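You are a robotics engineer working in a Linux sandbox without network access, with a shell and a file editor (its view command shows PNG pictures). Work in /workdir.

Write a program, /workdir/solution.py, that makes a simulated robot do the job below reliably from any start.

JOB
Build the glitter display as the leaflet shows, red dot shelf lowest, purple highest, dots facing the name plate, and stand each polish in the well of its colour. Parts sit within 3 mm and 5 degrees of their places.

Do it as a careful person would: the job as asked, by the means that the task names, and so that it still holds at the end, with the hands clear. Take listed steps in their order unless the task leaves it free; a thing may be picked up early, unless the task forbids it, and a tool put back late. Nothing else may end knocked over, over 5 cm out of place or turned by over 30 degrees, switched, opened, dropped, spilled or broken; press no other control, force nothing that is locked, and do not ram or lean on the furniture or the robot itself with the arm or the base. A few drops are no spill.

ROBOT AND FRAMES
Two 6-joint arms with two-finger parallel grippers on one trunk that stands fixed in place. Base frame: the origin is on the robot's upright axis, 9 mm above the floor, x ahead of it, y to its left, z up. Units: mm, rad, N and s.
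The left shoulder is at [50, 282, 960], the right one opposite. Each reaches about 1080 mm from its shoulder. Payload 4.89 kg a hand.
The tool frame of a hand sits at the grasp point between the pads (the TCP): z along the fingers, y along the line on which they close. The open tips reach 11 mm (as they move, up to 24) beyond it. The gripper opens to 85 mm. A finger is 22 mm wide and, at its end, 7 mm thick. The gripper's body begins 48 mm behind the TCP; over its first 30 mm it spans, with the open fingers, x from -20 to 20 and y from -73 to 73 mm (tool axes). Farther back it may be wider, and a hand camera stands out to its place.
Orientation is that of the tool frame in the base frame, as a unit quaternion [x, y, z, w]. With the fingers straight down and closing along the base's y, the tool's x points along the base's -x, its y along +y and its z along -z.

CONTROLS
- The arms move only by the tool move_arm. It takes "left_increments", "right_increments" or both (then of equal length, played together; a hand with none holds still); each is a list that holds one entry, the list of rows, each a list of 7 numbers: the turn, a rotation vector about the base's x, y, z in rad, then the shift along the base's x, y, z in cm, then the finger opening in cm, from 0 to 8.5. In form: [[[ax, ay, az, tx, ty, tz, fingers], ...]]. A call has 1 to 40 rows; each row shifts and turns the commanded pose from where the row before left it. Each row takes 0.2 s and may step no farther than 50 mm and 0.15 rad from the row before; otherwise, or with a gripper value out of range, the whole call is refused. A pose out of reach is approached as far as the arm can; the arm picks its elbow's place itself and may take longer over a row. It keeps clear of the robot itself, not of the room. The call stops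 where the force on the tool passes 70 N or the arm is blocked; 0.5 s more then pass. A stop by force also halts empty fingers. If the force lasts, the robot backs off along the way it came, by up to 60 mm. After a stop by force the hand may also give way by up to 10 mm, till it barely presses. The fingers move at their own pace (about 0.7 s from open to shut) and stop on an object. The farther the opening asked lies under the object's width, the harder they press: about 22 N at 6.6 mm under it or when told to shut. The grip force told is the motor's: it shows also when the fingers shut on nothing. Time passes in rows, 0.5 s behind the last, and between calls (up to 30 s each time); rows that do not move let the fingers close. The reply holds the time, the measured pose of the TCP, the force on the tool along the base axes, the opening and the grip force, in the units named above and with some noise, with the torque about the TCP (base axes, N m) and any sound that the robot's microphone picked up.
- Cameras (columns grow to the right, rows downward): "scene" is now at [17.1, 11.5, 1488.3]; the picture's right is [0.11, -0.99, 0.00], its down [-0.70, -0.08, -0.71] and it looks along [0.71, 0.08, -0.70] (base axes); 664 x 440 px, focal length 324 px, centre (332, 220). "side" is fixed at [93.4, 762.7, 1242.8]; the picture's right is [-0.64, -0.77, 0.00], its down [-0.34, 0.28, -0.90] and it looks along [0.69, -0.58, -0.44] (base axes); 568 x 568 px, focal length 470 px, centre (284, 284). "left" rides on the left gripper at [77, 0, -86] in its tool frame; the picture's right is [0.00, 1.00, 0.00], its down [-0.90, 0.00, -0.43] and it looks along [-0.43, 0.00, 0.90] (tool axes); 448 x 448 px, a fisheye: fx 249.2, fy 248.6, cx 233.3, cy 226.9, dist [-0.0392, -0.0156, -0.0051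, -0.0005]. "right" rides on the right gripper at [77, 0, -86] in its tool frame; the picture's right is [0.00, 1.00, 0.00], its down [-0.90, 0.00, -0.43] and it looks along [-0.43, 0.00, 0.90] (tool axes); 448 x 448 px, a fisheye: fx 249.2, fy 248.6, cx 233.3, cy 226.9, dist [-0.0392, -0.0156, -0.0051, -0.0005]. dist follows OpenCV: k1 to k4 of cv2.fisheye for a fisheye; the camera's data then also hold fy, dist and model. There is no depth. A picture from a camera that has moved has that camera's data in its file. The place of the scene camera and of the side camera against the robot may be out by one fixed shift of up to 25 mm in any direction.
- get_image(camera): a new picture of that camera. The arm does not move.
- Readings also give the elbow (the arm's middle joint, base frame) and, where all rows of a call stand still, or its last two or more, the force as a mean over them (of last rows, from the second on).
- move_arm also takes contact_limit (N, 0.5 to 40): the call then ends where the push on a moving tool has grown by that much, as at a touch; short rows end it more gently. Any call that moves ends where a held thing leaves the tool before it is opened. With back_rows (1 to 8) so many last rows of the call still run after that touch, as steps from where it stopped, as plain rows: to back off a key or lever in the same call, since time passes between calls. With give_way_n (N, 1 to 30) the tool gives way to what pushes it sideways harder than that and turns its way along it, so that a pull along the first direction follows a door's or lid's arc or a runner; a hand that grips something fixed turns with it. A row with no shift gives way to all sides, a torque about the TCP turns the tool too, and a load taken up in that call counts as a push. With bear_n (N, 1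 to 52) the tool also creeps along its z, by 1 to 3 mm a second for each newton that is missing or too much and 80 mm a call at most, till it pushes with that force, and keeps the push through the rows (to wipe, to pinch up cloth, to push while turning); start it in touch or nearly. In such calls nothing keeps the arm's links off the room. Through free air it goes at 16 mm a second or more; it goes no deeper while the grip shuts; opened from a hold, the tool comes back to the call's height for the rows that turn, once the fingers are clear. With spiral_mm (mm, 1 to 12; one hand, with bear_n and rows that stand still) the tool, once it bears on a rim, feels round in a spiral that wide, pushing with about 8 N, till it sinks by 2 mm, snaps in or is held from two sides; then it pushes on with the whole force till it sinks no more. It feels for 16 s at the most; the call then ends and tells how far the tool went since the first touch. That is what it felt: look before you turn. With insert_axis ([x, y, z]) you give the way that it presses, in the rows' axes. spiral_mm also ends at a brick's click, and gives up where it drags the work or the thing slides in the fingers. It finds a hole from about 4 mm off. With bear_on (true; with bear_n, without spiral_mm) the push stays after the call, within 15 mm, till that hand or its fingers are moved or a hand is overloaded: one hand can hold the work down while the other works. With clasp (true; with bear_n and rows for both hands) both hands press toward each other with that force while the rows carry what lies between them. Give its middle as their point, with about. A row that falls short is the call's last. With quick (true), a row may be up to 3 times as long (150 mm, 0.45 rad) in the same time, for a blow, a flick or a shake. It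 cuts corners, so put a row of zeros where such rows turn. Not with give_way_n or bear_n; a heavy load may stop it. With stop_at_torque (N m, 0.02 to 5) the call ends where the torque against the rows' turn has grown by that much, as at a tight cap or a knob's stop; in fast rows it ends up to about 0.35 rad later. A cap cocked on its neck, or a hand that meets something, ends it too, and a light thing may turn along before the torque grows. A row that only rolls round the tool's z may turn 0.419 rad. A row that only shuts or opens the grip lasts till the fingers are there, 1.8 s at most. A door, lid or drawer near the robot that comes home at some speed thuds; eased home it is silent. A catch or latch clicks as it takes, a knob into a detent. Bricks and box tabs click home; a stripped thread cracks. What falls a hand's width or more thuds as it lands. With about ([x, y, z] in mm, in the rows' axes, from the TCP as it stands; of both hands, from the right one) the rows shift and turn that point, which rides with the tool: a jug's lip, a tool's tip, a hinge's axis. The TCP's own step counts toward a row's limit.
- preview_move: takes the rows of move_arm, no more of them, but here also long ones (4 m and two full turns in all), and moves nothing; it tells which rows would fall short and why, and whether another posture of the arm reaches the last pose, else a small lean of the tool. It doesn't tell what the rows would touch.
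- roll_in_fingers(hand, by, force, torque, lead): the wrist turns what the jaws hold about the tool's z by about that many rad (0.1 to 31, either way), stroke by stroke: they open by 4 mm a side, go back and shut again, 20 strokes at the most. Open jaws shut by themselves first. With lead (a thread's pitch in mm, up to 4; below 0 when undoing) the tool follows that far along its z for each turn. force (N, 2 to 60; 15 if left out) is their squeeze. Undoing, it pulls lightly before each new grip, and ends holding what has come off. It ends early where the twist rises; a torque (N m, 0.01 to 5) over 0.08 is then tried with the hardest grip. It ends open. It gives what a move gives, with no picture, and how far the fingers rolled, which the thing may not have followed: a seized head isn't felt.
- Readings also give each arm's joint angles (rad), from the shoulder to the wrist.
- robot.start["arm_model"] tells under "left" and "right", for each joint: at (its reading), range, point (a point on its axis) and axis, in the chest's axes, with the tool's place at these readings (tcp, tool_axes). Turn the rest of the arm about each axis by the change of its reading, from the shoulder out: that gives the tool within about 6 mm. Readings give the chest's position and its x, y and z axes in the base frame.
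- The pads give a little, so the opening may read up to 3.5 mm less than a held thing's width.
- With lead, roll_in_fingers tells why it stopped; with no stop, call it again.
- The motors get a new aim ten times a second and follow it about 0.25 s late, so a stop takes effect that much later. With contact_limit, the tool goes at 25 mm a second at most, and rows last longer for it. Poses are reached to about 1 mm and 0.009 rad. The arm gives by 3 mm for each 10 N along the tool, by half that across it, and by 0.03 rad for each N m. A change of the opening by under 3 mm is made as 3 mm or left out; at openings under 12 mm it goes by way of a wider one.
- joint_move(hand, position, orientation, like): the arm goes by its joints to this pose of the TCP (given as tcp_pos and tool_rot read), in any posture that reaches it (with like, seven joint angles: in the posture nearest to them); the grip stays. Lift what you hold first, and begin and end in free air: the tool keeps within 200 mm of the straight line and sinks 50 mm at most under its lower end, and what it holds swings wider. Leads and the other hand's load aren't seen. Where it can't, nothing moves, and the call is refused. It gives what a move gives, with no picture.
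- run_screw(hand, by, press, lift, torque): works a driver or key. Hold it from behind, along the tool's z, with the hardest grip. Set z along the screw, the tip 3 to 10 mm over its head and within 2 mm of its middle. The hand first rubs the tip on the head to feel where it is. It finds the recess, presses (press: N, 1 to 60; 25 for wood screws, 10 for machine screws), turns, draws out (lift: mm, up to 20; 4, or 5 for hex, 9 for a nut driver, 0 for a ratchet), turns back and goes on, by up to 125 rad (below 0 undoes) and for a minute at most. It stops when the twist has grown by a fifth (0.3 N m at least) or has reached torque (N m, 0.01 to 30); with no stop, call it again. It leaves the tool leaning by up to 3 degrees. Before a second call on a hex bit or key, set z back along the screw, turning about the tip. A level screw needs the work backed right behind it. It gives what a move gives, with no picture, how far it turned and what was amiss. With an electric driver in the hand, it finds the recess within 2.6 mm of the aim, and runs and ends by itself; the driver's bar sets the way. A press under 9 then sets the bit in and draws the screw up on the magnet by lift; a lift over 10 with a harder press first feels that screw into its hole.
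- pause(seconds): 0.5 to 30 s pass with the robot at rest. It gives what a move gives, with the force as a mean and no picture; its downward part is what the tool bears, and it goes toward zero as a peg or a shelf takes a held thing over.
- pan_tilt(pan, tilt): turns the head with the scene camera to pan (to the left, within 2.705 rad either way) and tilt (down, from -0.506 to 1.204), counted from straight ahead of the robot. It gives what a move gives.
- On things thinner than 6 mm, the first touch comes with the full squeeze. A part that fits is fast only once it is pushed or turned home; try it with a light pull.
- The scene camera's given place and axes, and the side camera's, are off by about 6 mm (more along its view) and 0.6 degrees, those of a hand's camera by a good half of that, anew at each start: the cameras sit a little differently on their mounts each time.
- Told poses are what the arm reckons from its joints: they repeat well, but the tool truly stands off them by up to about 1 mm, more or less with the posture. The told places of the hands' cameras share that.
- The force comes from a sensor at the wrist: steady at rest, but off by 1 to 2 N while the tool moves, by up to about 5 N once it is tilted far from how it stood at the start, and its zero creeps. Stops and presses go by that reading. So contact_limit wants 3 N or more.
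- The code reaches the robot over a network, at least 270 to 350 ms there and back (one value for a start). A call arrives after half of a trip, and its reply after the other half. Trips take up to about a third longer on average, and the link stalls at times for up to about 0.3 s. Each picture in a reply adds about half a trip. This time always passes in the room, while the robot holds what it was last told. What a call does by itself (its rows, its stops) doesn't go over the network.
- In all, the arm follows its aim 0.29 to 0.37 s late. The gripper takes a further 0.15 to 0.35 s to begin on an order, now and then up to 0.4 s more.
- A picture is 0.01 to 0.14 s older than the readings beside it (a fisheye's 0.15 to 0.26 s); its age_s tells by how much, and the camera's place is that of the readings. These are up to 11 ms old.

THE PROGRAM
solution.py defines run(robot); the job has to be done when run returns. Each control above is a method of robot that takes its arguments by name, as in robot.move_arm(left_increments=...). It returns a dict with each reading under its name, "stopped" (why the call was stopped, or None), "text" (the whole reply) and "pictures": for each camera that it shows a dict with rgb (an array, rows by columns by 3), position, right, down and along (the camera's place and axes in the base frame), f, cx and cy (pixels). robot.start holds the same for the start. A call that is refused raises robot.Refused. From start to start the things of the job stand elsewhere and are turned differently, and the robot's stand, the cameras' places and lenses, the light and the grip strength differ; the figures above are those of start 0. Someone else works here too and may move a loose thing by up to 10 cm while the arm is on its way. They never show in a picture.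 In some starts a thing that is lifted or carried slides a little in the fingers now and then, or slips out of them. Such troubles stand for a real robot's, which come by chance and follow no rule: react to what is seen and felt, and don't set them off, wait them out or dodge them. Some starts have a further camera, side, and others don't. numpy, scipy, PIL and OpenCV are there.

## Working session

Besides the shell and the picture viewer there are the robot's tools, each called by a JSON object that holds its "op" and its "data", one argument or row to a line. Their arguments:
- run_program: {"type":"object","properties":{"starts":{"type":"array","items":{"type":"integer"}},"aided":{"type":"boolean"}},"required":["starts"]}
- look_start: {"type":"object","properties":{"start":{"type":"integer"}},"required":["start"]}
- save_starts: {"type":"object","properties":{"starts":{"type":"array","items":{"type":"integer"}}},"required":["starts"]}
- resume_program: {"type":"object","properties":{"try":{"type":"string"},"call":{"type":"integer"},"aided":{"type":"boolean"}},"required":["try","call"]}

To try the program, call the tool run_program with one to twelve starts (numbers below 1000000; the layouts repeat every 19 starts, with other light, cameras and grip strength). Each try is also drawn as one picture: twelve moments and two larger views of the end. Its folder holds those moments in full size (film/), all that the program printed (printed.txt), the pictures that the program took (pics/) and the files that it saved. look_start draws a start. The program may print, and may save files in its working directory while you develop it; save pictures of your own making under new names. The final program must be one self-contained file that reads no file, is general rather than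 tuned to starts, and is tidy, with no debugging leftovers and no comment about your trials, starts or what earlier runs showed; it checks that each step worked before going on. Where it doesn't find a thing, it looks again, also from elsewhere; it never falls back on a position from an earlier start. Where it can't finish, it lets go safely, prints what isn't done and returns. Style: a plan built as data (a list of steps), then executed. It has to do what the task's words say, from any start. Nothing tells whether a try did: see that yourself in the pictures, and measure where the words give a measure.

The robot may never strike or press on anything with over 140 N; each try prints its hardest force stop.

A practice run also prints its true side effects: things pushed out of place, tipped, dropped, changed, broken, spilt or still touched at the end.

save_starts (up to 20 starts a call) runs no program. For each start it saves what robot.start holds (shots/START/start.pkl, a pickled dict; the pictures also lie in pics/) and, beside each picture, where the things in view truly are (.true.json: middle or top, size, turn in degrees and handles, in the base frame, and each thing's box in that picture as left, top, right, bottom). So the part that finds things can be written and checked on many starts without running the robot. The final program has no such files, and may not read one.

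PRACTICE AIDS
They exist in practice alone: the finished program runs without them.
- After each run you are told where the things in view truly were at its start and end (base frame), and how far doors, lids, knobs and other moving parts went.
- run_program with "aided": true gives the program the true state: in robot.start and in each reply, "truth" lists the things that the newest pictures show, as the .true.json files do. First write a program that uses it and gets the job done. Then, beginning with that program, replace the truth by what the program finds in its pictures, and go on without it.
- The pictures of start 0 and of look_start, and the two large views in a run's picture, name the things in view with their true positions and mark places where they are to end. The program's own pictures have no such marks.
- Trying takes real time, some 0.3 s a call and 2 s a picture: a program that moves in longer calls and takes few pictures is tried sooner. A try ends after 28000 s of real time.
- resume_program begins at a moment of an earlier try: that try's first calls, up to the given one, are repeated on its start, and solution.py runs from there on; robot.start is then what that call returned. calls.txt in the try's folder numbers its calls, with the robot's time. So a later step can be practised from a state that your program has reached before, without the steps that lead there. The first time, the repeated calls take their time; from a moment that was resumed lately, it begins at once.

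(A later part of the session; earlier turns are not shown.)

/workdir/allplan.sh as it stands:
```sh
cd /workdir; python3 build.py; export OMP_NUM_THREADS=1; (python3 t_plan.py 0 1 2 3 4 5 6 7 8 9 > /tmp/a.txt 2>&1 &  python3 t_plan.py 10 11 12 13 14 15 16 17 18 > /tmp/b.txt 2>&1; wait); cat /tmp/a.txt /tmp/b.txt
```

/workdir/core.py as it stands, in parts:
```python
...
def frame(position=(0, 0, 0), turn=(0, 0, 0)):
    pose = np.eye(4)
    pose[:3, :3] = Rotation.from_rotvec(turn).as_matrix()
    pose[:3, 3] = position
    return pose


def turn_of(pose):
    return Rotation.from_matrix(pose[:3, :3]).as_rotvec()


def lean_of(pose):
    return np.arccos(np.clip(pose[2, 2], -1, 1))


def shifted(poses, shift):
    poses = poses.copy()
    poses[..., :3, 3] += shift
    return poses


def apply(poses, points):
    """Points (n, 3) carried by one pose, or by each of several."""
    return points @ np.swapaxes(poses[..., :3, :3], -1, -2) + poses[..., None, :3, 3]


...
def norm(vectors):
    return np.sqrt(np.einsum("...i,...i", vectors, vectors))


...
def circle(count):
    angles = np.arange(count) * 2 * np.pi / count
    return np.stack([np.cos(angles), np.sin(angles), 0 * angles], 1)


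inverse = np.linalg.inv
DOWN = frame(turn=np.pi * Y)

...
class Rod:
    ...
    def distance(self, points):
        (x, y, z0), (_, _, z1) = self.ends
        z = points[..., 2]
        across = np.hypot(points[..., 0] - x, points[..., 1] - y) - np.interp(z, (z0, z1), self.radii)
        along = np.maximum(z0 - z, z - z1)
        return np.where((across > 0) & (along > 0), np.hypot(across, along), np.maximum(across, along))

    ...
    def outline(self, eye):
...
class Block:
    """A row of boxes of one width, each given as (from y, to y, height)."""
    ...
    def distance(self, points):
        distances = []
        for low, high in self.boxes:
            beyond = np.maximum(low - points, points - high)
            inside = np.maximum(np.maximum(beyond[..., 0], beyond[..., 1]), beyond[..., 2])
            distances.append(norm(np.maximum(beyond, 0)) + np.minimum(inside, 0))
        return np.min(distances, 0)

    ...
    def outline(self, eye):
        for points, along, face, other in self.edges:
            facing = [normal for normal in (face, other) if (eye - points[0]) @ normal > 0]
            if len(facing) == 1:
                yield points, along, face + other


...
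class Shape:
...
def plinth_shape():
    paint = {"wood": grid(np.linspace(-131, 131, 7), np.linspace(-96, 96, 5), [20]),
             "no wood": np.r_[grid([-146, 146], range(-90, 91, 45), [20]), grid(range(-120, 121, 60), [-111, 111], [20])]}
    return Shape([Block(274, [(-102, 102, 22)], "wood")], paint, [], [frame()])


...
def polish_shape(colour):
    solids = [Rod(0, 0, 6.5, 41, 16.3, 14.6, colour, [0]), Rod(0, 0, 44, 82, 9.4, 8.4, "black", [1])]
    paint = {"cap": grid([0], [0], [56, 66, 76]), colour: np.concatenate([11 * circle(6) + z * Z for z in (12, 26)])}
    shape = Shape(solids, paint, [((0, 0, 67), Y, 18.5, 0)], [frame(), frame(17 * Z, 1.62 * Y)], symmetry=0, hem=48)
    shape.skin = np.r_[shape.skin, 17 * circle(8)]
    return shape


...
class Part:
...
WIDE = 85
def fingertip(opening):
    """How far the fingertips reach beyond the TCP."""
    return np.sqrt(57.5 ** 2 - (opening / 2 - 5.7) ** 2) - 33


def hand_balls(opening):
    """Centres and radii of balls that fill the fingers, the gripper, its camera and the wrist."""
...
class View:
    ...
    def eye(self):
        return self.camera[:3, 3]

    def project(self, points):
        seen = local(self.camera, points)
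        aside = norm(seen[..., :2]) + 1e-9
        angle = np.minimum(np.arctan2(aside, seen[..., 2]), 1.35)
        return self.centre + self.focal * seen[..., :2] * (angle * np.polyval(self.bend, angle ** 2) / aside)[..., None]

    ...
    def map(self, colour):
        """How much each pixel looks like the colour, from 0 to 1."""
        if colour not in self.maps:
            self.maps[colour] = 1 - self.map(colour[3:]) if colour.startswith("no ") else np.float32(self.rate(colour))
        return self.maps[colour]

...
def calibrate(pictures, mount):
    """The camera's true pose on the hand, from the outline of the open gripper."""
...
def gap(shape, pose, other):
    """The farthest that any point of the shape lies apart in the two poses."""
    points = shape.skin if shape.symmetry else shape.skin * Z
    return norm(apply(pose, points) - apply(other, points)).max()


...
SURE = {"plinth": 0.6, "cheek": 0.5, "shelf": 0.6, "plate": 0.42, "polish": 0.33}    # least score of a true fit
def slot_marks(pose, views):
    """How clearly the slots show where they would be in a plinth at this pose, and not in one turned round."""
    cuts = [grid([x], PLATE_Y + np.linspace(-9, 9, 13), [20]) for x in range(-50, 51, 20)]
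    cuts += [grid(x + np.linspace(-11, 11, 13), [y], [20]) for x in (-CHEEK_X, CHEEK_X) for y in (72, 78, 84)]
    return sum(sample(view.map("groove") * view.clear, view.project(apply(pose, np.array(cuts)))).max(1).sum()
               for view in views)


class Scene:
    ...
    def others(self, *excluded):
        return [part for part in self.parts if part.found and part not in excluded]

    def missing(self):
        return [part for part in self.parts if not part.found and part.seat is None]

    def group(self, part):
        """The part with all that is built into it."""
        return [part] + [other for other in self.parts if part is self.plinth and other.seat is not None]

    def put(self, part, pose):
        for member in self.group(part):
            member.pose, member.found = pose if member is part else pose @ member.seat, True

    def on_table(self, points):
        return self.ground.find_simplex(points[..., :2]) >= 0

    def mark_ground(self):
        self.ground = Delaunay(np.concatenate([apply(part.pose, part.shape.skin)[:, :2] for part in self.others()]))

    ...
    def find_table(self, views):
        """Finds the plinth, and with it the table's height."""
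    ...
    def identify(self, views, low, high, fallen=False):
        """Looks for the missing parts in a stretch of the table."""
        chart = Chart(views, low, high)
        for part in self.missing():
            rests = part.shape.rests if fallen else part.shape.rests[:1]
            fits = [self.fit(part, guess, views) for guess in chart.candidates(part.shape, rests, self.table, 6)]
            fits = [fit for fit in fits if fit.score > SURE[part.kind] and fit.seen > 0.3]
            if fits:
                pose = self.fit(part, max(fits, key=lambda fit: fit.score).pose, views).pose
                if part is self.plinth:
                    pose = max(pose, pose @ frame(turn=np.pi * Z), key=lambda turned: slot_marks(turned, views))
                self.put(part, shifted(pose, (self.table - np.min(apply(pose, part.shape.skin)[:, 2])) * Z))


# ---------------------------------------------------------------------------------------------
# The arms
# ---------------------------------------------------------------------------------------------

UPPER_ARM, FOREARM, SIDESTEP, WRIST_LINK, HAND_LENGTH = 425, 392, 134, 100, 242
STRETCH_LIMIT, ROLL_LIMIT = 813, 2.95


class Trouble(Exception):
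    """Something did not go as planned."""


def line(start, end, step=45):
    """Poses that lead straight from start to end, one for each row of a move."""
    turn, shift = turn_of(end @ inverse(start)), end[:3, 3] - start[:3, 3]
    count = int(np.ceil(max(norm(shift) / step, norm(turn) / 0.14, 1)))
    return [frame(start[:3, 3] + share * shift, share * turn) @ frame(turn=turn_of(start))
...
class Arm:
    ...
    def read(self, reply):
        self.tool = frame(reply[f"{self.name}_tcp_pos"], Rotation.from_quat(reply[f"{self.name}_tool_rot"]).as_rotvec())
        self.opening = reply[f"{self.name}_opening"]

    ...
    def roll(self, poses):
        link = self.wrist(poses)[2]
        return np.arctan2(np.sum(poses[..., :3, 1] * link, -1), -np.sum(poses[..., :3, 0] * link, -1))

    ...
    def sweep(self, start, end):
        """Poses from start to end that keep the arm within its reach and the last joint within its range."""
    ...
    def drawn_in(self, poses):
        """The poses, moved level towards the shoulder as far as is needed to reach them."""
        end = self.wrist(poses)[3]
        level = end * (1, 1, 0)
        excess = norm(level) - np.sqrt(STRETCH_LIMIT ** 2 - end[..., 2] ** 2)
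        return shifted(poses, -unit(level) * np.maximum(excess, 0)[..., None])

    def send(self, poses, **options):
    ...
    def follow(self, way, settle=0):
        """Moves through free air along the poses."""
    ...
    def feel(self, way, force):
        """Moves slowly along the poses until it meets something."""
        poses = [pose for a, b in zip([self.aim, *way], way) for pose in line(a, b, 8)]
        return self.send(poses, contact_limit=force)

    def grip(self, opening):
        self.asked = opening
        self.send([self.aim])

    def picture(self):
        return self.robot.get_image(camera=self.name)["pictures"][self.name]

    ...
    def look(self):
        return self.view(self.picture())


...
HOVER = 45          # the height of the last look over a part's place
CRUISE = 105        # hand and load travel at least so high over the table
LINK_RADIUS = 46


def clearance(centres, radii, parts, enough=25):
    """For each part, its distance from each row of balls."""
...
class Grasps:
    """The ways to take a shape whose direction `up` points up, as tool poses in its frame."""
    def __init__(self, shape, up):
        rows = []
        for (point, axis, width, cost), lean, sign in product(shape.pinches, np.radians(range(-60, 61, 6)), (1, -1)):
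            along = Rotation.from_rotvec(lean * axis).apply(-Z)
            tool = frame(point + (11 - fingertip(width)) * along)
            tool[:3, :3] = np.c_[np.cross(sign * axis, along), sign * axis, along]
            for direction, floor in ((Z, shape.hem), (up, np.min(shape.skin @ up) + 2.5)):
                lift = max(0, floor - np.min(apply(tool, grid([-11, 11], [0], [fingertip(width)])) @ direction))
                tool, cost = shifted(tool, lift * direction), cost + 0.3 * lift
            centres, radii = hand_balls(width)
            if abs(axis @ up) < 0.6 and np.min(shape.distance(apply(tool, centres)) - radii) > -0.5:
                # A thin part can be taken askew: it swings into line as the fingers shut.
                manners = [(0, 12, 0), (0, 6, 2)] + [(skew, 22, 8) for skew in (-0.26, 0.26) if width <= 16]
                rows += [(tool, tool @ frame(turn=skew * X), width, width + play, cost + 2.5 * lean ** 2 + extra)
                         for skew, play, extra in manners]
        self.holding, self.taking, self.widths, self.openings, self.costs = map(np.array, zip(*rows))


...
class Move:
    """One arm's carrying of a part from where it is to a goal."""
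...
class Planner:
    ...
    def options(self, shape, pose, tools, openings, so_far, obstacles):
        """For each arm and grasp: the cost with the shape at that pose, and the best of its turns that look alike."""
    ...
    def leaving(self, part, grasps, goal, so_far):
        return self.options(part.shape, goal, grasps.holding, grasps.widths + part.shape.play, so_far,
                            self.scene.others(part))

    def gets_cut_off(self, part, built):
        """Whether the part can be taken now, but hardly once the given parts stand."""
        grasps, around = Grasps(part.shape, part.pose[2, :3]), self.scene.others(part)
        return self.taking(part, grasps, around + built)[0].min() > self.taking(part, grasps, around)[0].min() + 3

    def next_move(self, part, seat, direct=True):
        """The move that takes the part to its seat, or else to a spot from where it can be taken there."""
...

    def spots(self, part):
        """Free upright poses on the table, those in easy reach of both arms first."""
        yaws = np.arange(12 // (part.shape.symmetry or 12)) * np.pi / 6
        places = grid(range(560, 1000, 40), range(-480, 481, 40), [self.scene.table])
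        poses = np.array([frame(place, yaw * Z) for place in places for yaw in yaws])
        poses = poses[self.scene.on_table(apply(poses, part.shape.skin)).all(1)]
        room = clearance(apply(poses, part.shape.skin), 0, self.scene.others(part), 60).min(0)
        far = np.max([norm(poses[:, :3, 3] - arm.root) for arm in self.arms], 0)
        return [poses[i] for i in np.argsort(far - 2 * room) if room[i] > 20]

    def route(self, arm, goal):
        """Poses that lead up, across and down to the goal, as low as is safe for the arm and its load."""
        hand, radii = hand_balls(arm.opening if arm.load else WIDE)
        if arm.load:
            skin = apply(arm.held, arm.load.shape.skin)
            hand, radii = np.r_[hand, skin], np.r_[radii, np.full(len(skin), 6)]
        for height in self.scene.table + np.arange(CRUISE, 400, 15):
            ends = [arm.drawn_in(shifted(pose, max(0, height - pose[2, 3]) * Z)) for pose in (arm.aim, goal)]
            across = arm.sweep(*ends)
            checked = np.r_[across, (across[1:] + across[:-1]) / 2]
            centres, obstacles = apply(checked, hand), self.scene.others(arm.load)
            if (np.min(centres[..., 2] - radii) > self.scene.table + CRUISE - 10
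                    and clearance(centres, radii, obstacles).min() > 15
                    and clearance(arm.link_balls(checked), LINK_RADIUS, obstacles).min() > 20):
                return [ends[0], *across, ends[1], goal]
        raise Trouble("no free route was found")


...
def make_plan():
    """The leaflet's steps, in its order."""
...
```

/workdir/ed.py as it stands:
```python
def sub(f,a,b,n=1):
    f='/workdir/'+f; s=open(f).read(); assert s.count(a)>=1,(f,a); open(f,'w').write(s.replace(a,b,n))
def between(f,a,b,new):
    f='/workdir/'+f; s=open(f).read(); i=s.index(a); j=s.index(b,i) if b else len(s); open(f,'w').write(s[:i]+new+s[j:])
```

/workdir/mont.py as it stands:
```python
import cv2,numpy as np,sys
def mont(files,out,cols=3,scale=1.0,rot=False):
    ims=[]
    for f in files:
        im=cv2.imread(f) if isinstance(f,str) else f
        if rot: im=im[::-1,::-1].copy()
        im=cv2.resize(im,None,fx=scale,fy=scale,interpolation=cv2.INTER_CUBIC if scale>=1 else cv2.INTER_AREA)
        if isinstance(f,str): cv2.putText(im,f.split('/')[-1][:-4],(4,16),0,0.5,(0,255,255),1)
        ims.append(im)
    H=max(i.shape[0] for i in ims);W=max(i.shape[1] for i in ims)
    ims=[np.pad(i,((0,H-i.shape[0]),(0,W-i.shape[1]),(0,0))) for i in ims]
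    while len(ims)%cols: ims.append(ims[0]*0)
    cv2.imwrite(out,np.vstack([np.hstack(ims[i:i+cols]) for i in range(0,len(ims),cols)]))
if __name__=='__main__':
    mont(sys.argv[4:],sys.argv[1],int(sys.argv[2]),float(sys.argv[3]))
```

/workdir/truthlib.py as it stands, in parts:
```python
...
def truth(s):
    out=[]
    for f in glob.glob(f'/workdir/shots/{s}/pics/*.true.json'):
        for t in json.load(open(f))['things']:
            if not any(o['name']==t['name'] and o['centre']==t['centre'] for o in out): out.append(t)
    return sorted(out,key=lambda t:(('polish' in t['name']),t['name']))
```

```bash
cd /workdir && python3 - <<'E'
from ed import *
f='src/7_planner.py'
sub(f,'[(skew, 22, 8) for skew in (-0.26, 0.26) if width <= 16]','[(skew, 28, 8) for skew in (-0.42, 0.42) if width <= 12]')
sub(f,'''            if abs(axis @ up) < 0.6 and np.min(shape.distance(apply(tool, centres)) - radii) > -0.5:''','''            if abs(axis @ up) < 0.6 and np.min((shape.distance(apply(tool, centres)) - radii)[radii > 4]) > -0.5:''')
sub(f,'[0].min() + 3\n','[0].min() + 6\n')
sub(f,'''    def spots(self, part):''','''    def plinth_move(self, steps):
        """The short slide of the plinth that brings the seats of these steps into easy reach, if they are not."""
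        plinth, around = self.scene.plinth, self.scene.others(self.scene.plinth)
        seats = [(step, Grasps(step.part.shape, Z)) for step in steps]

        def worst_seat(pose):
            return max(self.options(step.part.shape, pose @ step.seat, grasps.holding, grasps.widths, grasps.costs,
                                    [replace(plinth, pose=pose)])[0].min() for step, grasps in seats)

        moves, now = [], worst_seat(plinth.pose)
        if now > AWKWARD:
            grasps = Grasps(plinth.shape, Z)
            taking = self.taking(plinth, grasps, around)[0]
            for shift in np.r_[SLIDE * circle(12), 0.6 * SLIDE * circle(12)]:
                goal = shifted(plinth.pose, shift)
                if min(replace(plinth, pose=goal).distance(apply(part.pose, part.shape.skin)).min() for part in around) > 10:
                    costs = self.leaving(plinth, grasps, goal, taking)[0]
                    arm, i = np.unravel_index(costs.argmin(), costs.shape)
                    moves.append(Move(self.arms[arm], plinth, grasps.taking[i], grasps.holding[i], grasps.widths[i],
                                      grasps.widths[i] + 6, goal, False, worst_seat(goal) + 0.1 * costs.min()))
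        return min((move for move in moves if move.cost < now), key=lambda move: move.cost, default=None)

    def spots(self, part):''')
sub(f,'LINK_RADIUS = 46\n','''SLIDE = 40          # the plinth is drawn nearer by so much at the most
AWKWARD = 7         # a cost from which a pose is better avoided
LINK_RADIUS = 46
''')
f='src/2_shapes.py'
sub(f,'''    return Shape([Block(274, [(-102, 102, 22)], "wood")], paint, [], [frame()])''','''    walls = [((0, -95.2, 20), Y, 13.5, 0)] + [((x, 0, 20), X, 15.5, 1) for x in (-129.2, 129.2)]
    return Shape([Block(274, [(-102, 102, 22)], "wood")], paint, walls, [frame()], hem=16, play=6)''')
f='src/5_scene.py'
between(f,'                if part is self.plinth:',None,'''                if part is self.plinth:
                    pose = max(pose, pose @ HALF_TURN, key=lambda turned: slot_marks(turned, views)
                               if part.pose is None else turned[:3, 0] @ part.pose[:3, 0])
                self.put(part, self.set_down(part, pose))

    def set_down(self, part, pose):
        return shifted(pose, (self.table - np.min(apply(pose, part.shape.skin)[:, 2])) * Z)

    def compare(self, view, wanted, held=None):
        """Measures the wanted part anew, and marks as missing what is not where it was."""
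        for part in self.others(held):
            if part.seat is None and (part is wanted or norm(part.pose[:2, 3] - view.eye[:2]) < 280):
                fit = self.fit(part, part.pose, [view])
                if part is wanted or fit.score < 0.8 * SURE[part.kind] and fit.seen > 0.5: note('cmp', part, fit)  #DBG
                if part is wanted and fit.score > 0.7 * SURE[part.kind]:
                    self.put(part, self.set_down(part, fit.pose))
                elif part is wanted or fit.seen > 0.7 and fit.score < 0.5 * SURE[part.kind]:
                    self.lose(part)


''')
sub(f,'''    def on_table(self''','''    def lose(self, part):
        for member in self.group(part):
            member.found = False

    def on_table(self''')
sub('src/1_geometry.py','DOWN = frame(turn=np.pi * Y)','DOWN, HALF_TURN = frame(turn=np.pi * Y), frame(turn=np.pi * Z)')
E
cat > src/9_job.py <<'E'
SURVEYS = ([(720, 120, 0.26), (840, 180, 0.17), (720, 340, 0.26), (840, 460, 0.17), (720, 560, 0.26)],
           [(560, 350, 0), (620, 20, 0), (820, 20, 0.4), (900, 320, 0.5), (860, 640, 0.35), (620, 700, 0.1)])
IN_HAND = np.array([6, 1e-3, 6, 1e-5, 0.15, 1e-5])      # the ways in which a part can slide between the pads
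TRIES = 10


class Builder:
    def __init__(self, robot, plan):
        self.robot, self.plan = robot, plan
        self.arms = [Arm(robot, name) for name in ("left", "right")]
        self.scene = Scene([step.part for step in plan])
        self.planner = Planner(self.arms, self.scene)

    # Looking for parts

    def viewpoint(self, arm, x, y, tilt):
        """The tool pose that holds the camera high over (x, y)."""
        pose = frame(turn=-tilt * Y) @ DOWN
        return arm.drawn_in(shifted(pose, (x, y, arm.root[2] + 110) - pose[:3, :3] @ arm.told_mount[:3, 3]))

    def survey(self):
        """Looks over the whole table, and again from elsewhere if a part is still missing."""
        views = []
        for stations in SURVEYS:
            for arm in self.arms:
                pictures = []
                self.make_room(arm)
                for x, y, tilt in stations:
                    self.travel(arm, self.viewpoint(arm, x, arm.side * y, tilt))
                    pictures.append(arm.picture())
                if arm.mount is arm.told_mount:
                    arm.mount = calibrate(pictures, arm.told_mount)
                views += map(arm.view, pictures)
            if self.scene.table is None:
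                self.scene.find_table(views)
            if self.scene.table is not None:
                self.scene.identify(views, (480, -800), (1250, 900), fallen=stations is SURVEYS[-1])
            if not self.scene.missing():
                return

    def look_around(self, place):
        arm = min(self.arms, key=lambda arm: norm(place - arm.root) - 100 * (arm.aim is not arm.home))
        views = []
        for x, y in ((-110, -80), (-20, 0), (-110, 80)):
            self.travel(arm, self.viewpoint(arm, place[0] + x, place[1] + y, 0.2))
            views.append(arm.look())
        return views

    def find(self, *needed):
        """Looks for the parts that have left their places, first near them and then everywhere."""
        for part in self.scene.missing():
            if not part.found and part.pose is not None:
                place = part.pose[:3, 3]
                views = self.look_around(place)
                for fallen in (False, True):
                    self.scene.identify(views, place[:2] - 280, place[:2] + 280, fallen)
                note('refound', part, part.found)  #DBG
        if not all(part.found for part in needed):
            self.survey()
        for part in needed:
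            if not part.found:
                raise Trouble(f"the {part.name} is not to be seen")

    # Moving

    def make_room(self, arm):
        for other in self.arms:
            if other is not arm and norm((other.aim - other.home)[:3, 3]) > 10:
                other.follow(self.planner.route(other, other.home))

    def travel(self, arm, goal):
        self.make_room(arm)
        arm.follow(self.planner.route(arm, goal), settle=2)

    def over(self, arm, tool):
        """The lowest pose over this one where the wide open hand is clear of everything."""
        hand, radii = hand_balls(WIDE)
        for rise in range(HOVER, 300, 10):
            pose = arm.drawn_in(shifted(tool, rise * Z))
            centres = apply(pose[None], hand)
            if (np.min(centres[..., 2] - radii) > self.scene.table + CRUISE - 10
                    and clearance(centres, radii, self.scene.others()).min() > 15):
                break
        return pose

    def let_go(self, arm):
        """Opens the fingers just enough, rises, and opens them wide."""
        if arm.asked == 0:
            arm.grip(arm.opening + (arm.load.shape.play if arm.load else 9))
        arm.load = None
        clear = self.over(arm, arm.aim)
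        arm.follow([arm.drawn_in(shifted(arm.aim, rise * Z)) for rise in (10, 25, HOVER)] + [clear])
        arm.grip(WIDE)

    def fit_in_hand(self, arm, view, held):
        pads = view.tool @ frame((fingertip(arm.opening) - 11) * Z)
        fit = self.scene.fit(arm.load, view.tool @ held, [view], freedom=IN_HAND, pivot=pads, reaches=(12, 9, 7, 5, 3, 2, 2))
        note('hand', arm.load, fit, view.tool @ held, pads)  #DBG
        return replace(fit, pose=inverse(view.tool) @ fit.pose)

    def take(self, move):
        arm, part, expected = move.arm, move.part, move.part.pose
        self.travel(arm, self.over(arm, expected @ move.taking))
        self.scene.compare(arm.look(), part)
        if not part.found or gap(part.shape, expected, part.pose) > 6:
            raise Trouble("it is not where it was")
        tool = part.pose @ move.taking
        arm.grip(move.opening)
        arm.feel([shifted(tool, 35 * Z), tool], 6)
        if arm.tool[2, 3] - tool[2, 3] > 2.5:
            raise Trouble("the fingers met something on their way down")
        arm.grip(0)
        note('grip', part, arm.opening)  #DBG
        if abs(arm.opening - move.width) > 3.5:
            self.scene.lose(part)
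            raise Trouble("the fingers did not get hold of it")
        miss = inverse(arm.tool) @ tool
        arm.load, arm.held = part, frame(miss[:3, 3] * (1, 0, 1), turn_of(miss) * Y) @ inverse(move.holding)

    def carry(self, move, step):
        arm, part, plinth = move.arm, move.part, self.scene.plinth
        self.take(move)
        taken, first = arm.held, self.fit_in_hand(arm, arm.look(), arm.held)
        goal, seat = move.goal, inverse(plinth.pose) @ move.goal
        way_in = step.way_in if move.final else ((0, 0, HOVER),)
        self.travel(arm, goal @ frame(way_in[0]) @ inverse(arm.held))
        for _ in range(3):
            view = arm.look()
            again = self.fit_in_hand(arm, view, first.pose)
            if gap(part.shape, first.pose, again.pose) > 1.5:
                arm.held = again.pose @ inverse(first.pose) @ taken
            part.pose = view.tool @ arm.held
            self.scene.compare(view, plinth if move.final else None, part)
            if not plinth.found:
                raise Trouble("the plinth is not where it was")
            goal = plinth.pose @ seat if move.final else goal
            way = [goal @ frame(place) @ inverse(arm.held) for place in (*way_in, (0, 0, -5))]
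            if self.insert(arm, way, 10 if move.final else 4):
                break
            arm.follow([shifted(arm.aim, 10 * Z), *way[-2::-1]], settle=2)
        else:
            raise Trouble("it would not go into its seat")
        part.pose, part.seat = goal, seat if move.final else None
        self.let_go(arm)
        if move.final:
            view = arm.look()
            self.scene.compare(view, plinth)
            note('seated', part, self.scene.fit(part, part.pose, [view], freedom=np.array([3, 3, 3, .05, .05, .05])))  #DBG

    def insert(self, arm, way, force):
        """Lowers the load along the way, which ends 5 mm too deep; tells whether it went home."""
        s = arm.feel(way, force)
        note('insert', arm.load, arm.tool[2, 3] - way[-1][2, 3] - 5, bool(s))  #DBG
        if arm.tool[2, 3] - way[-1][2, 3] > 6.5:
            arm.send([arm.aim] * 3, bear_n=8, spiral_mm=4, insert_axis=[0, 0, -1])
            note('spiral', arm.load, arm.tool[:3, 3] - way[-1][:3, 3] - 5 * Z)  #DBG
        return arm.tool[2, 3] - way[-1][2, 3] < 6.5

    def recover(self):
        """Brings both hands back into free air, open and empty."""
        for arm in self.arms:
            if arm.load:
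                arm.load.pose = arm.tool @ arm.held
                if arm.opening > 8:
                    arm.feel([shifted(arm.aim, -150 * Z)], 4)
                self.scene.lose(arm.load)
            if arm.asked < WIDE:
                self.let_go(arm)

    def bring(self, step, direct=True):
        """Takes a part to its seat, or only to a handy spot; tells whether that worked."""
        for _ in range(TRIES):
            try:
                self.find(step.part, self.scene.plinth)
                move = self.planner.next_move(step.part, self.scene.plinth.pose @ step.seat, direct)
                note('MOVE', step.part, move)  #DBG
                self.carry(move, step)
                if move.final or not direct:
                    return True
            except Trouble as trouble:
                print(f"{step.part.name}: {trouble}")
                if 'not to be seen' in str(trouble): raise SystemError  #DBG
                self.recover()
        return False

    def prepare(self):
        self.survey()
        self.find(self.scene.plinth)
        self.scene.mark_ground()
        move = self.planner.plinth_move([step for step in self.plan if step.part.shape.symmetry == 1])
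        if move:
            note('MOVE', move.part, move)  #DBG
            self.take(move)
            move.arm.feel([move.goal @ move.holding], 25)
            self.scene.put(move.part, self.scene.set_down(move.part, move.goal))
            self.let_go(move.arm)
            self.scene.compare(move.arm.look(), move.part)
        for index, step in enumerate(self.plan):
            built = [replace(earlier.part, pose=self.scene.plinth.pose @ earlier.seat) for earlier in self.plan[:index]]
            if step.part.found and self.planner.gets_cut_off(step.part, built):
                self.bring(step, direct=False)


def run(robot):
    plan = make_plan()
    builder = Builder(robot, plan)
    builder.prepare()
    for step in plan:
        if all(earlier.part.seat is not None for earlier in step.needs):
            builder.bring(step)
    builder.make_room(None)
    print("Not done:", [step.part.name for step in plan if step.part.seat is None])
E
python3 - <<'E'
from ed import *
sub('src/7_planner.py','''        hand, radii = hand_balls(arm.opening if arm.load else WIDE)
''','''        if not self.scene.others():
            return list(arm.sweep(arm.aim, goal))
        hand, radii = hand_balls(arm.opening if arm.load else WIDE)
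''')
E
cat > tail.py <<'E'


# ---- development only ----
import pickle, traceback
np.set_printoptions(suppress=True, precision=1, linewidth=200)
DEV = dict(log=[], truth={}, last={})
def _f(v): return np.array2string(np.asarray(v, float), formatter={'float_kind': lambda x: f'{x:.1f}'})
def true_miss(part, pose):
    key = {'polish': part.name.split()[0] + ' glitter', 'cheek': 'cheek'}.get(part.kind, part.name)
    tt = [t for t in DEV['truth'] or [] if key in t['name']]
    if not tt: return ''
    mid = apply(pose, np.array([[0, 0, {'polish': 27, 'cheek': 45.6, 'shelf': 8, 'plate': 15, 'plinth': 11}[part.kind]]]))[0]
    t = min(tt, key=lambda t: norm(mid - t['centre']))
    yaw = (np.degrees(np.arctan2(pose[1, 0], pose[0, 0])) - t['yaw'] + 90) % 180 - 90
    return f" T{_f(mid - t['centre'])}" + (f' y{yaw:.1f}' if part.shape.symmetry else '') + (f" tilt{t['tilt']}" if t['tilt'] else '')
def note(tag, part, *a):
    s = f"{len(DEV['log'])} {tag} {part.name if part else ''} "
    if a and isinstance(a[0], Fit):
        f = a[0]; ref = a[1] if len(a) > 1 else part.pose; piv = a[2] if len(a) > 2 else frame(ref[:3, 3])
        d = inverse(piv) @ f.pose @ inverse(ref) @ piv
        s += f"seen {f.seen:.2f} e {f.edges:.2f} p {f.paint:.2f} d{_f(d[:3, 3])}{_f(np.degrees(turn_of(d)))}" + true_miss(part, f.pose)
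    elif a and isinstance(a[0], Move):
        m = a[0]; t = m.goal @ m.holding
        s += f"{m.arm.name} lean {180 - np.degrees(lean_of(t)):.0f} roll {m.arm.roll(part.pose @ m.taking):.1f}>{m.arm.roll(t):.1f} at {_f(apply(m.holding, np.array([[0, 0, fingertip(m.width) - 11]]))[0])} cost {m.cost:.1f} final {m.final} goal {_f(m.goal[:3, 3])}"
    else:
        s += ' '.join(_f(x) if isinstance(x, (np.ndarray, float)) else str(x) for x in a)
        if tag in ('insert', 'spiral'): s += ' F' + str([DEV['last'].get(h + '_ft_force') for h in ('left', 'right') if DEV['last'].get(h + '_opening', 99) < 70])
    print(s)
class Recorder:
    def __init__(s, robot):
        s.robot, s.start, s.Refused = robot, robot.start, robot.Refused
        DEV['truth'] = robot.start.get('truth'); DEV['log'].clear()
    def __getattr__(s, name):
        def call(**kw):
            r = getattr(s.robot, name)(**kw)
            if r.get('pictures'): DEV['truth'] = r.get('truth')
            else: DEV['last'] = r
            DEV['log'].append((name, kw, dict(r, pictures={k: dict(p, rgb=cv2.imencode('.png', p['rgb'])[1]) for k, p in (r.get('pictures') or {}).items()})))
            return r
        return call
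_run = run
def run(robot):
    try: _run(Recorder(robot))
    except Exception: print(traceback.format_exc()[-900:])
    finally:
        if not hasattr(robot, 'REPLAY'): pickle.dump((dict(robot.start), DEV['log']), open('log.pkl', 'wb'))
E
cat > build.py <<'E'
import glob,sys
src=''.join(open(f).read() for f in sorted(glob.glob('/workdir/src/[0-9]*.py'))).rstrip()+'\n'
clean=''.join(l for l in src.splitlines(True) if '#DBG' not in l)
dev=src+open('/workdir/tail.py').read()
open('/workdir/core.py','w').write(clean); open('/workdir/dev.py','w').write(dev)
if len(sys.argv)>1: open('/workdir/solution.py','w').write(dev if sys.argv[1]=='dev' else clean)
E
cat > replay.py <<'E'
import sys,pickle,glob,cv2
def load(run):
    f=glob.glob(f'/workdir/runs/{run}*/log.pkl' if '_' not in run else f'/workdir/runs/{run}/log.pkl')[0]
    start,log=pickle.load(open(f,'rb'))
    for n,kw,r in log:
        for p in r['pictures'].values(): p['rgb']=cv2.imdecode(p['rgb'],1)
    return start,log
class Stop(BaseException): pass
class Fake:
    REPLAY=True
    class Refused(Exception): pass
    def __init__(s,run,upto=10**9): s.start,s.log=load(run); s.i=0; s.upto=upto
    def nxt(s,name):
        if s.i>=min(s.upto,len(s.log)) or s.log[s.i][0]!=name: raise Stop(s.i)
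        s.i+=1; return s.log[s.i-1][2]
    def move_arm(s,**k): return s.nxt('move_arm')
    def get_image(s,**k): return s.nxt('get_image')
    def pause(s,**k): return s.nxt('pause')
if __name__=='__main__':
    import dev
    try: dev.run(Fake(sys.argv[1],*map(int,sys.argv[2:])))
    except Stop as e: print('replay stopped',e)
E
python3 build.py dev && python3 t_plan.py 3
```

```text
3 [900. 114.] -95.0 13s lefC:l18(3) rigC:r12(1) redS:l0(2) golS:l6(4) purS:!!!no hand can get at its seat oraP:r48(3) namP:r48(20) x-50
```

{"op": "run_program", "data": {
  "starts": [7],
  "aided": true
}}

```text
start 7: the program ran to its end; ended at 575 s after 228 calls; force stops 0; side effects: none; picture: runs/006_start7/film.png
truly, at the start (base frame, mm): display plinth middle [802.0, 205.0, 742.0], turned -82.0 degrees; stepped cheek middle [889.0, 22.0, 776.0], turned -78.0 degrees; stepped cheek middle [850.0, -82.0, 776.0], turned -75.0 degrees; name plate middle [627.0, 148.0, 746.0], turned 84.0 degrees; ruby red glitter nail polish middle [923.0, -180.0, 757.0], turned -12.0 degrees; frost silver glitter nail polish middle [741.0, -135.0, 757.0], turned -94.0 degrees; deep navy glitter nail polish middle [721.0, -250.0, 757.0], turned -51.0 degrees; red dot shelf middle [710.0, 481.0, 739.0], turned 10.0 degrees; old gold glitter nail polish middle [1043.0, -116.0, 757.0], turned 33.0 degrees; fern green glitter nail polish middle [925.0, -298.0, 757.0], turned 83.0 degrees; rose pink glitter nail polish middle [1007.0, -31.0, 757.0], turned -76.0 degrees; coal black glitter nail polish middle [733.0, -70.0, 757.0], turned -177.0 degrees; gold dot shelf middle [837.0, 420.0, 739.0], turned -175.0 degrees; grape purple glitter nail polish middle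 [756.0, 6.0, 757.0], turned 41.0 degrees; blaze orange glitter nail polish middle [674.0, -138.0, 757.0], turned 156.0 degrees; lagoon teal glitter nail polish middle [812.0, -238.0, 757.0], turned -32.0 degrees
truly, at the end (base frame, mm): display plinth middle [802.0, 203.0, 742.0], turned -83.0 degrees; stepped cheek middle [803.0, 318.0, 790.0], turned -83.0 degrees; stepped cheek middle [831.0, 91.0, 790.0], turned -83.0 degrees; name plate middle [627.0, 148.0, 746.0], turned 84.0 degrees; ruby red glitter nail polish middle [923.0, -180.0, 757.0], turned -12.0 degrees; frost silver glitter nail polish middle [741.0, -135.0, 757.0], turned -94.0 degrees; deep navy glitter nail polish middle [721.0, -250.0, 757.0], turned -51.0 degrees; red dot shelf middle [767.0, 198.0, 775.0], turned -83.0 degrees; old gold glitter nail polish middle [1043.0, -116.0, 757.0], turned 33.0 degrees; fern green glitter nail polish middle [925.0, -298.0, 757.0], turned 83.0 degrees; rose pink glitter nail polish middle [1007.0, -31.0, 757.0], turned -76.0 degrees; coal black glitter nail polish middle [733.0, -70.0, 757.0], turned -177.0 degrees; gold dot shelf middle [817.0, 204.0, 803.0], turned -83.0 degrees; grape purple glitter nail polish middle [809.0, 243.0, 825.0], turned -138.0 degrees; blaze orange glitter nail polish middle [869.0, 211.0, 855.0], turned 179.0 degrees; lagoon teal glitter nail polish middle [873.0, 157.0, 855.0], turned 5.0 degrees
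sh [-2.8 2.3 -0.5] F[[0.4, 0.0, 0.9]]
152 cmp plinth seen 0.99 e 0.82 p 1.00 d[0.9 1.0 -0.2][-0.0 0.0 -0.1] T[1.1 -0.0 -0.2] y0.1
152 seated orange polish seen 0.72 e 0.91 p 0.66 d[0.8 1.2 -3.7][0.4 -0.3 -0.0] T[-2.4 0.9 -1.8]
152 MOVE purple polish left lean 0 roll -0.1>0.1 at [0.0 0.0 67.0] cost 0.0 final True goal [859.3 264.0 829.9]
154 cmp purple polish seen 1.00 e 0.43 p 0.81 d[-2.8 0.3 -0.8][-0.0 -0.0 -0.0] T[-3.1 0.4 0.1]
157 grip purple polish 18.4
158 hand purple polish seen 0.60 e 0.56 p 0.86 d[-4.3 -0.0 5.8][-0.0 -3.2 0.0] T[3.3 -1.4 -5.2]
160 hand purple polish seen 0.62 e 0.81 p 0.91 d[-0.5 -0.0 0.3][-0.0 2.3 0.0] T[1.9 -0.7 -6.5]
160 cmp plinth seen 0.98 e 0.78 p 1.00 d[0.4 0.1 -0.3][-0.0 0.0 0.0] T[1.5 0.1 -0.3] y0.1
161 insert purple polish 7.8 True F[[-0.1, 0.1, 1.6]]
162 spiral purple polish [-1.5 -0.9 7.1] F[[-3.2, 1.5, 7.6]]
164 hand purple polish seen 0.56 e 0.79 p 0.78 d[1.8 0.0 -1.2][-0.0 -2.1 -0.0] T[1.5 -0.3 -3.8] tilt6
164 cmp plinth seen 0.98 e 0.82 p 1.00 d[0.1 -0.3 -0.3][-0.0 0.0 -0.0] T[0.6 -0.2 -0.3] y0.0
164 cmp name plate seen 0.55 e 0.66 p 0.20 d[-15.5 -10.7 -0.0][-0.0 0.0 -0.3] T[-16.5 -10.2 -0.1] y-0.3
165 insert purple polish 9.6 True F[[0.2, 0.1, 1.8]]
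166 spiral purple polish [-0.1 0.3 9.3] F[[-3.5, 0.9, 5.7]]
168 hand purple polish seen 0.56 e 0.79 p 0.85 d[-0.1 -0.0 1.2][-0.0 -3.4 -0.0] T[2.5 -1.0 -7.0] tilt5
168 cmp plinth seen 0.98 e 0.80 p 1.00 d[-0.1 -0.3 -0.5][0.0 0.0 -0.0] T[0.5 -0.5 -0.5] y-0.0
169 insert purple polish 6.7 True F[[0.0, 0.3, 1.7]]
170 spiral purple polish [0.3 0.6 6.2] F[[-4.2, -0.5, 6.9]]
purple polish: it would not go into its seat
181 refound purple polish False
purple polish: the purple polish is not to be seen
Traceback (most recent call last):
  File "solution.py", line 1202, in bring
    self.find(step.part, self.scene.plinth)
    ~~~~~~~~~^^^^^^^^^^^^^^^^^^^^^^^^^^^^^^
  File "solution.py", line 1090, in find
    raise Trouble(f"the {part.name} is not to be seen")
<run_path>.Trouble: the purple polish is not to be seen

During handling of the above exception, another exception occurred:

Traceback (most recent call last):
  File "solution.py", line 1283, in run
    try: _run(Recorder(robot))
         ~~~~^^^^^^^^^^^^^^^^^
  File "solution.py", line 1238, in run
    builder.bring(step)
    ~~~~~~~~~~~~~^^^^^^
  File "solution.py", line 1210, in bring
    if 'not to be seen' in str(trouble): raise SystemError  #DBG
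                                         ^^^^^^^^^^^^^^^^^
SystemError
```

```bash
cd /workdir && head -75 runs/006_start7/printed.txt | cut -c1-140
```

```text
48 MOVE left cheek left lean 12 roll -0.5>-0.1 at [0.0 10.0 36.0] cost 0.9 final True goal [799.8 318.4 744.9]
51 cmp left cheek seen 1.00 e 0.97 p 0.95 d[0.7 0.0 -0.6][-0.0 -0.0 0.0] T[0.3 -0.5 -0.1] y0.2
54 grip left cheek 16.1
55 hand left cheek seen 0.55 e 0.94 p 1.00 d[-0.0 -0.0 1.3][0.0 -0.2 -0.0] T[0.9 -0.0 -0.9] y0.1
57 hand left cheek seen 0.62 e 0.84 p 0.98 d[0.4 0.0 -0.0][0.0 0.5 -0.0] T[-0.2 0.2 -0.7] y-0.3
57 cmp plinth seen 0.67 e 1.00 p 1.00 d[0.5 0.2 -1.1][0.0 0.0 0.0] T[-0.5 -0.3 -1.2] y-0.1
58 insert left cheek -0.0 True F[[-1.0, -0.3, 0.7]]
62 cmp plinth seen 0.90 e 0.81 p 1.00 d[0.0 0.5 -0.6][-0.0 0.0 -0.2] T[-0.4 0.2 -0.6] y-0.4
62 seated left cheek seen 0.92 e 0.89 p 0.94 d[1.5 0.3 -1.6][0.1 -0.7 0.1] T[0.7 -0.7 -1.0] y-0.3
62 MOVE right cheek left lean 12 roll -0.5>-0.4 at [0.0 10.0 36.0] cost 0.4 final True goal [830.8 95.1 744.9]
64 cmp right cheek seen 1.00 e 0.00 p 0.00 d[0.0 -0.0 -0.0][-0.0 0.0 -0.0] T[38.6 103.5 0.5] y-2.9
right cheek: it is not where it was
70 refound right cheek True
70 MOVE right cheek right lean 18 roll -0.0>0.3 at [0.0 10.0 36.0] cost 0.4 final True goal [830.8 95.1 744.9]
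73 cmp right cheek seen 1.00 e 0.92 p 0.94 d[0.1 -0.1 -0.9][-0.0 -0.0 -0.1] T[-0.4 0.1 -0.4] y0.2
73 cmp black polish seen 0.95 e 0.30 p 0.62 d[1.6 -2.3 -0.5][0.0 -0.0 0.0] T[1.2 -2.0 0.4]
73 cmp silver polish seen 0.54 e 0.31 p 0.66 d[-1.8 -1.6 0.0][0.0 0.0 0.0] T[-2.2 -1.8 0.9]
76 grip right cheek 16.1
77 hand right cheek seen 0.59 e 0.73 p 0.76 d[-0.3 -0.0 1.4][-0.0 -1.1 -0.0] T[0.0 0.3 -0.8] y0.2
79 hand right cheek seen 0.59 e 0.49 p 0.71 d[0.3 -0.0 -0.4][-0.0 0.6 -0.0] T[-0.6 0.0 -1.1] y-0.3
79 cmp plinth seen 0.35 e 0.98 p 1.00 d[-0.5 -0.1 -0.7][0.0 0.0 0.2] T[-0.9 0.1 -0.8] y-0.2
80 insert right cheek 4.9 True F[[0.5, 0.8, -0.3]]
81 spiral right cheek [-0.5 -3.7 1.5] F[[1.2, -1.7, 0.1]]
85 cmp plinth seen 0.68 e 0.70 p 0.98 d[-0.3 -2.9 -0.7][0.0 0.0 -0.7] T[-0.2 -0.8 -0.7] y0.1
85 seated right cheek seen 0.93 e 0.75 p 0.95 d[-0.9 -0.2 0.0][-0.1 0.9 -0.2] T[-2.2 -0.3 0.6] y-0.0
85 MOVE red dot shelf left lean 0 roll 0.1>1.3 at [0.0 0.0 13.5] cost 2.3 final True goal [765.4 197.8 766.9]
88 cmp red dot shelf seen 1.00 e 0.92 p 1.00 d[0.1 -0.1 -1.0][0.0 0.0 0.1] T[-0.0 -0.3 -1.0] y-0.5
91 grip red dot shelf 48.1
92 hand red dot shelf seen 0.80 e 0.84 p 0.95 d[-0.1 -0.0 0.1][0.0 -0.2 -0.0] T[-0.8 -0.7 -0.7] y0.5
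94 hand red dot shelf seen 0.79 e 0.68 p 0.85 d[0.6 -0.0 -0.6][0.0 -0.1 -0.0] T[-0.5 1.2 0.3] y0.3
94 cmp plinth seen 0.33 e 0.94 p 1.00 d[0.2 1.4 -0.7][0.0 0.0 -0.2] T[-0.0 0.6 -0.7] y-0.0
95 insert red dot shelf -0.3 True F[[-0.1, 0.0, 1.2]]
99 cmp plinth seen 0.84 e 0.87 p 0.96 d[0.2 -0.5 -0.2][-0.0 0.0 0.2] T[0.2 0.1 -0.3] y0.2
99 seated red dot shelf seen 0.99 e 0.88 p 0.89 d[-0.1 -0.4 -0.6][-0.0 0.5 -0.2] T[-0.2 0.2 -0.7] y0.0
99 MOVE gold dot shelf left lean 0 roll 0.1>-1.8 at [0.0 0.0 13.5] cost 2.0 final True goal [815.4 204.9 794.9]
101 cmp gold dot shelf seen 1.00 e 0.88 p 1.00 d[0.5 -0.0 -0.8][0.0 -0.0 0.0] T[-0.5 -0.4 -0.9] y0.4
104 grip gold dot shelf 48.1
105 hand gold dot shelf seen 0.80 e 0.86 p 1.00 d[0.5 -0.0 -0.3][0.0 0.1 -0.0] T[-1.2 -0.5 -0.3] y0.3
107 hand gold dot shelf seen 0.81 e 0.75 p 0.93 d[-0.3 -0.0 0.5][0.0 -0.2 -0.0] T[0.3 -0.6 -0.5] y0.2
107 cmp plinth seen 0.40 e 0.89 p 0.95 d[0.6 -0.8 -0.7][-0.0 0.0 0.0] T[0.8 -0.8 -0.8] y0.2
108 insert gold dot shelf -0.1 True F[[0.4, 0.6, 0.7]]
112 cmp plinth seen 0.97 e 0.87 p 0.99 d[0.2 -0.1 -0.8][0.0 0.0 -0.0] T[1.1 -0.9 -0.8] y0.2
112 seated gold dot shelf seen 1.00 e 0.84 p 0.94 d[0.1 -0.3 -0.9][0.4 -0.3 -0.0] T[0.3 -0.4 -1.0] y0.2
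112 MOVE purple dot shelf left lean 0 roll 0.4>1.4 at [0.0 0.0 13.5] cost 2.0 final True goal [865.9 210.2 822.9]
114 cmp purple dot shelf seen 1.00 e 0.94 p 1.00 d[0.7 -0.0 -0.7][-0.0 0.0 0.1]
117 grip purple dot shelf 48.1
118 hand purple dot shelf seen 0.81 e 0.84 p 0.96 d[-0.2 -0.0 0.6][0.0 -0.0 0.0]
120 hand purple dot shelf seen 0.80 e 0.79 p 0.80 d[0.2 0.0 -0.2][-0.0 -0.1 0.0]
120 cmp plinth seen 0.40 e 0.84 p 0.97 d[-0.0 0.9 -0.2][0.0 0.0 -0.1] T[1.1 0.0 -0.2] y0.1
121 insert purple dot shelf -0.3 False F[[-0.7, 0.7, 7.3]]
125 cmp plinth seen 0.95 e 0.86 p 0.97 d[-0.6 -0.5 -0.8][-0.0 0.0 0.0] T[0.5 -0.4 -0.8] y0.1
125 seated purple dot shelf seen 1.00 e 0.86 p 0.97 d[0.1 0.0 -1.3][-0.3 -0.9 0.0]
125 MOVE teal polish left lean 30 roll 0.2>-0.0 at [0.0 0.0 67.0] cost 0.8 final True goal [871.9 157.4 829.9]
127 cmp teal polish seen 1.00 e 0.66 p 0.96 d[1.0 -0.6 -0.4][0.0 -0.0 -0.0] T[0.3 -0.4 0.5]
130 grip teal polish 18.4
131 hand teal polish seen 0.73 e 0.86 p 1.00 d[3.5 -0.0 3.3][0.0 -7.1 -0.0] T[2.6 -3.6 -4.9] tilt1
133 hand teal polish seen 0.76 e 0.44 p 1.00 d[6.7 0.0 -2.5][-0.0 -6.6 -0.0] T[2.4 -0.7 -4.8] tilt1
133 cmp plinth seen 0.76 e 0.87 p 1.00 d[-0.3 -0.5 -0.6][0.0 0.0 0.1] T[0.2 -0.9 -0.6] y0.2
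134 insert teal polish -0.4 False F[[-2.7, 0.4, 6.5]]
138 cmp plinth seen 0.83 e 0.83 p 1.00 d[0.2 0.2 -0.4][0.0 0.0 -0.0] T[0.4 -0.7 -0.4] y0.1
138 seated teal polish seen 0.75 e 0.57 p 0.91 d[0.9 -0.2 -0.6][0.1 -0.2 0.0] T[1.6 -0.0 1.3]
138 MOVE orange polish left lean 0 roll -0.1>0.0 at [0.0 0.0 67.0] cost 0.0 final True goal [865.2 210.3 829.9]
140 cmp orange polish seen 1.00 e 0.34 p 0.76 d[-2.6 2.0 -0.7][-0.0 -0.0 -0.0] T[-3.3 1.9 0.2]
143 grip orange polish 18.4
144 hand orange polish seen 0.59 e 0.57 p 0.81 d[-5.1 -0.0 5.8][-0.0 -3.2 -0.0] T[2.2 -2.4 -6.4] tilt1
146 hand orange polish seen 0.61 e 0.58 p 0.87 d[0.5 -0.0 -0.4][-0.0 1.4 0.0] T[2.3 -1.1 -5.7] tilt1
146 cmp plinth seen 0.98 e 0.88 p 0.99 d[-0.1 -0.3 -0.9][0.0 0.0 0.0] T[0.2 -1.0 -0.9] y0.1
147 insert orange polish 8.2 True F[[0.3, 0.4, 2.2]]
148 spiral orange polish [-2.8 2.3 -0.5] F[[0.4, 0.0, 0.9]]
152 cmp plinth seen 0.99 e 0.82 p 1.00 d[0.9 1.0 -0.2][-0.0 0.0 -0.1] T[1.1 -0.0 -0.2] y0.1
152 seated orange polish seen 0.72 e 0.91 p 0.66 d[0.8 1.2 -3.7][0.4 -0.3 -0.0] T[-2.4 0.9 -1.8]
152 MOVE purple polish left lean 0 roll -0.1>0.1 at [0.0 0.0 67.0] cost 0.0 final True goal [859.3 264.0 829.9]
154 cmp purple polish seen 1.00 e 0.43 p 0.81 d[-2.8 0.3 -0.8][-0.0 -0.0 -0.0] T[-3.1 0.4 0.1]
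157 grip purple polish 18.4
158 hand purple polish seen 0.60 e 0.56 p 0.86 d[-4.3 -0.0 5.8][-0.0 -3.2 0.0] T[3.3 -1.4 -5.2]
```

```bash
cd /workdir && cat > runviews.py <<'E'
from dev import *
import replay,types
def run_views(run):
    """index (len(log) after the call) -> (view, truth, opening)"""
    start,log=replay.load(run); rob=types.SimpleNamespace(start=start); arms={h:Arm(rob,h) for h in('left','right')}; out={}
    for h,a in arms.items(): a.mount=calibrate([r['pictures'][h] for n,k,r in log if n=='get_image' and h in r['pictures']][:5],a.told_mount)
    for i,(n,k,r) in enumerate(log):
        if n=='get_image':
            a=arms[k['camera']]; v=a.view(r['pictures'][a.name]); v.truth=r.get('truth'); v.opening=a.opening; v.hand=a.name; v.raw=r['pictures'][a.name]['rgb']; out[i+1]=v
        else:
            for a in arms.values(): a.read(r)
    return out
def tpose(t): return frame([*t['centre'][:2],t['foot_top_z'][0]],np.radians(t['yaw'])*Z)
def crop(v,P,half=50,size=330,pts=None,pts2=None):
    c=v.project(np.array(P,float)); k=size/2/half
    im=cv2.warpAffine(np.uint8(np.clip(v.rgb[...,::-1]*.95,0,1)**.65*255),np.array([[k,0,size/2-k*c[0]],[0,k,size/2-k*c[1]]]),(size,size),flags=cv2.INTER_CUBIC)
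    for ps,col in((pts,(0,0,255)),(pts2,(0,255,0))):
        if ps is not None:
            for p in (v.project(ps)-c)*k+size/2: cv2.circle(im,(int(round(p[0])),int(round(p[1]))),1,col,-1)
    return im
E
python3 - <<'E'
from runviews import *
from mont import mont
V=run_views('006_start7'); ims=[]
for i,c,half in [(127,'teal',55),(131,'teal',80),(140,'orange',45),(144,'orange',75),(154,'purple',45),(158,'purple',75),(77,'silver',55),(131,'red',55)]:
    v=V[i]; t=[t for t in v.truth if c+' glit' in t['name']][0]; p=Part('x polish',polish_shape(c),tpose(t))
    ims.append(crop(v,p.pose[:3,3]+45*Z,half,pts=v.outline([p],[])[0]))
mont(ims,'pics/a.png',4)
E
```

```text
Traceback (most recent call last):
  File "<stdin>", line 3, in <module>
  File "/workdir/runviews.py", line 5, in run_views
    start,log=replay.load(run); rob=types.SimpleNamespace(start=start); arms={h:Arm(rob,h) for h in('left','right')}; out={}
              ~~~~~~~~~~~^^^^^
  File "/workdir/replay.py", line 3, in load
    f=glob.glob(f'/workdir/runs/{run}*/log.pkl' if '_' not in run else f'/workdir/runs/{run}/log.pkl')[0]
      ~~~~~~~~~~~~~~~~~~~~~~~~~~~~~~~~~~~~~~~~~~~~~~~~~~~~~~~~~~~~~~~~~~~~~~~~~~~~~~~~~~~~~~~~~~~~~~~~^^^
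IndexError: list index out of range
```

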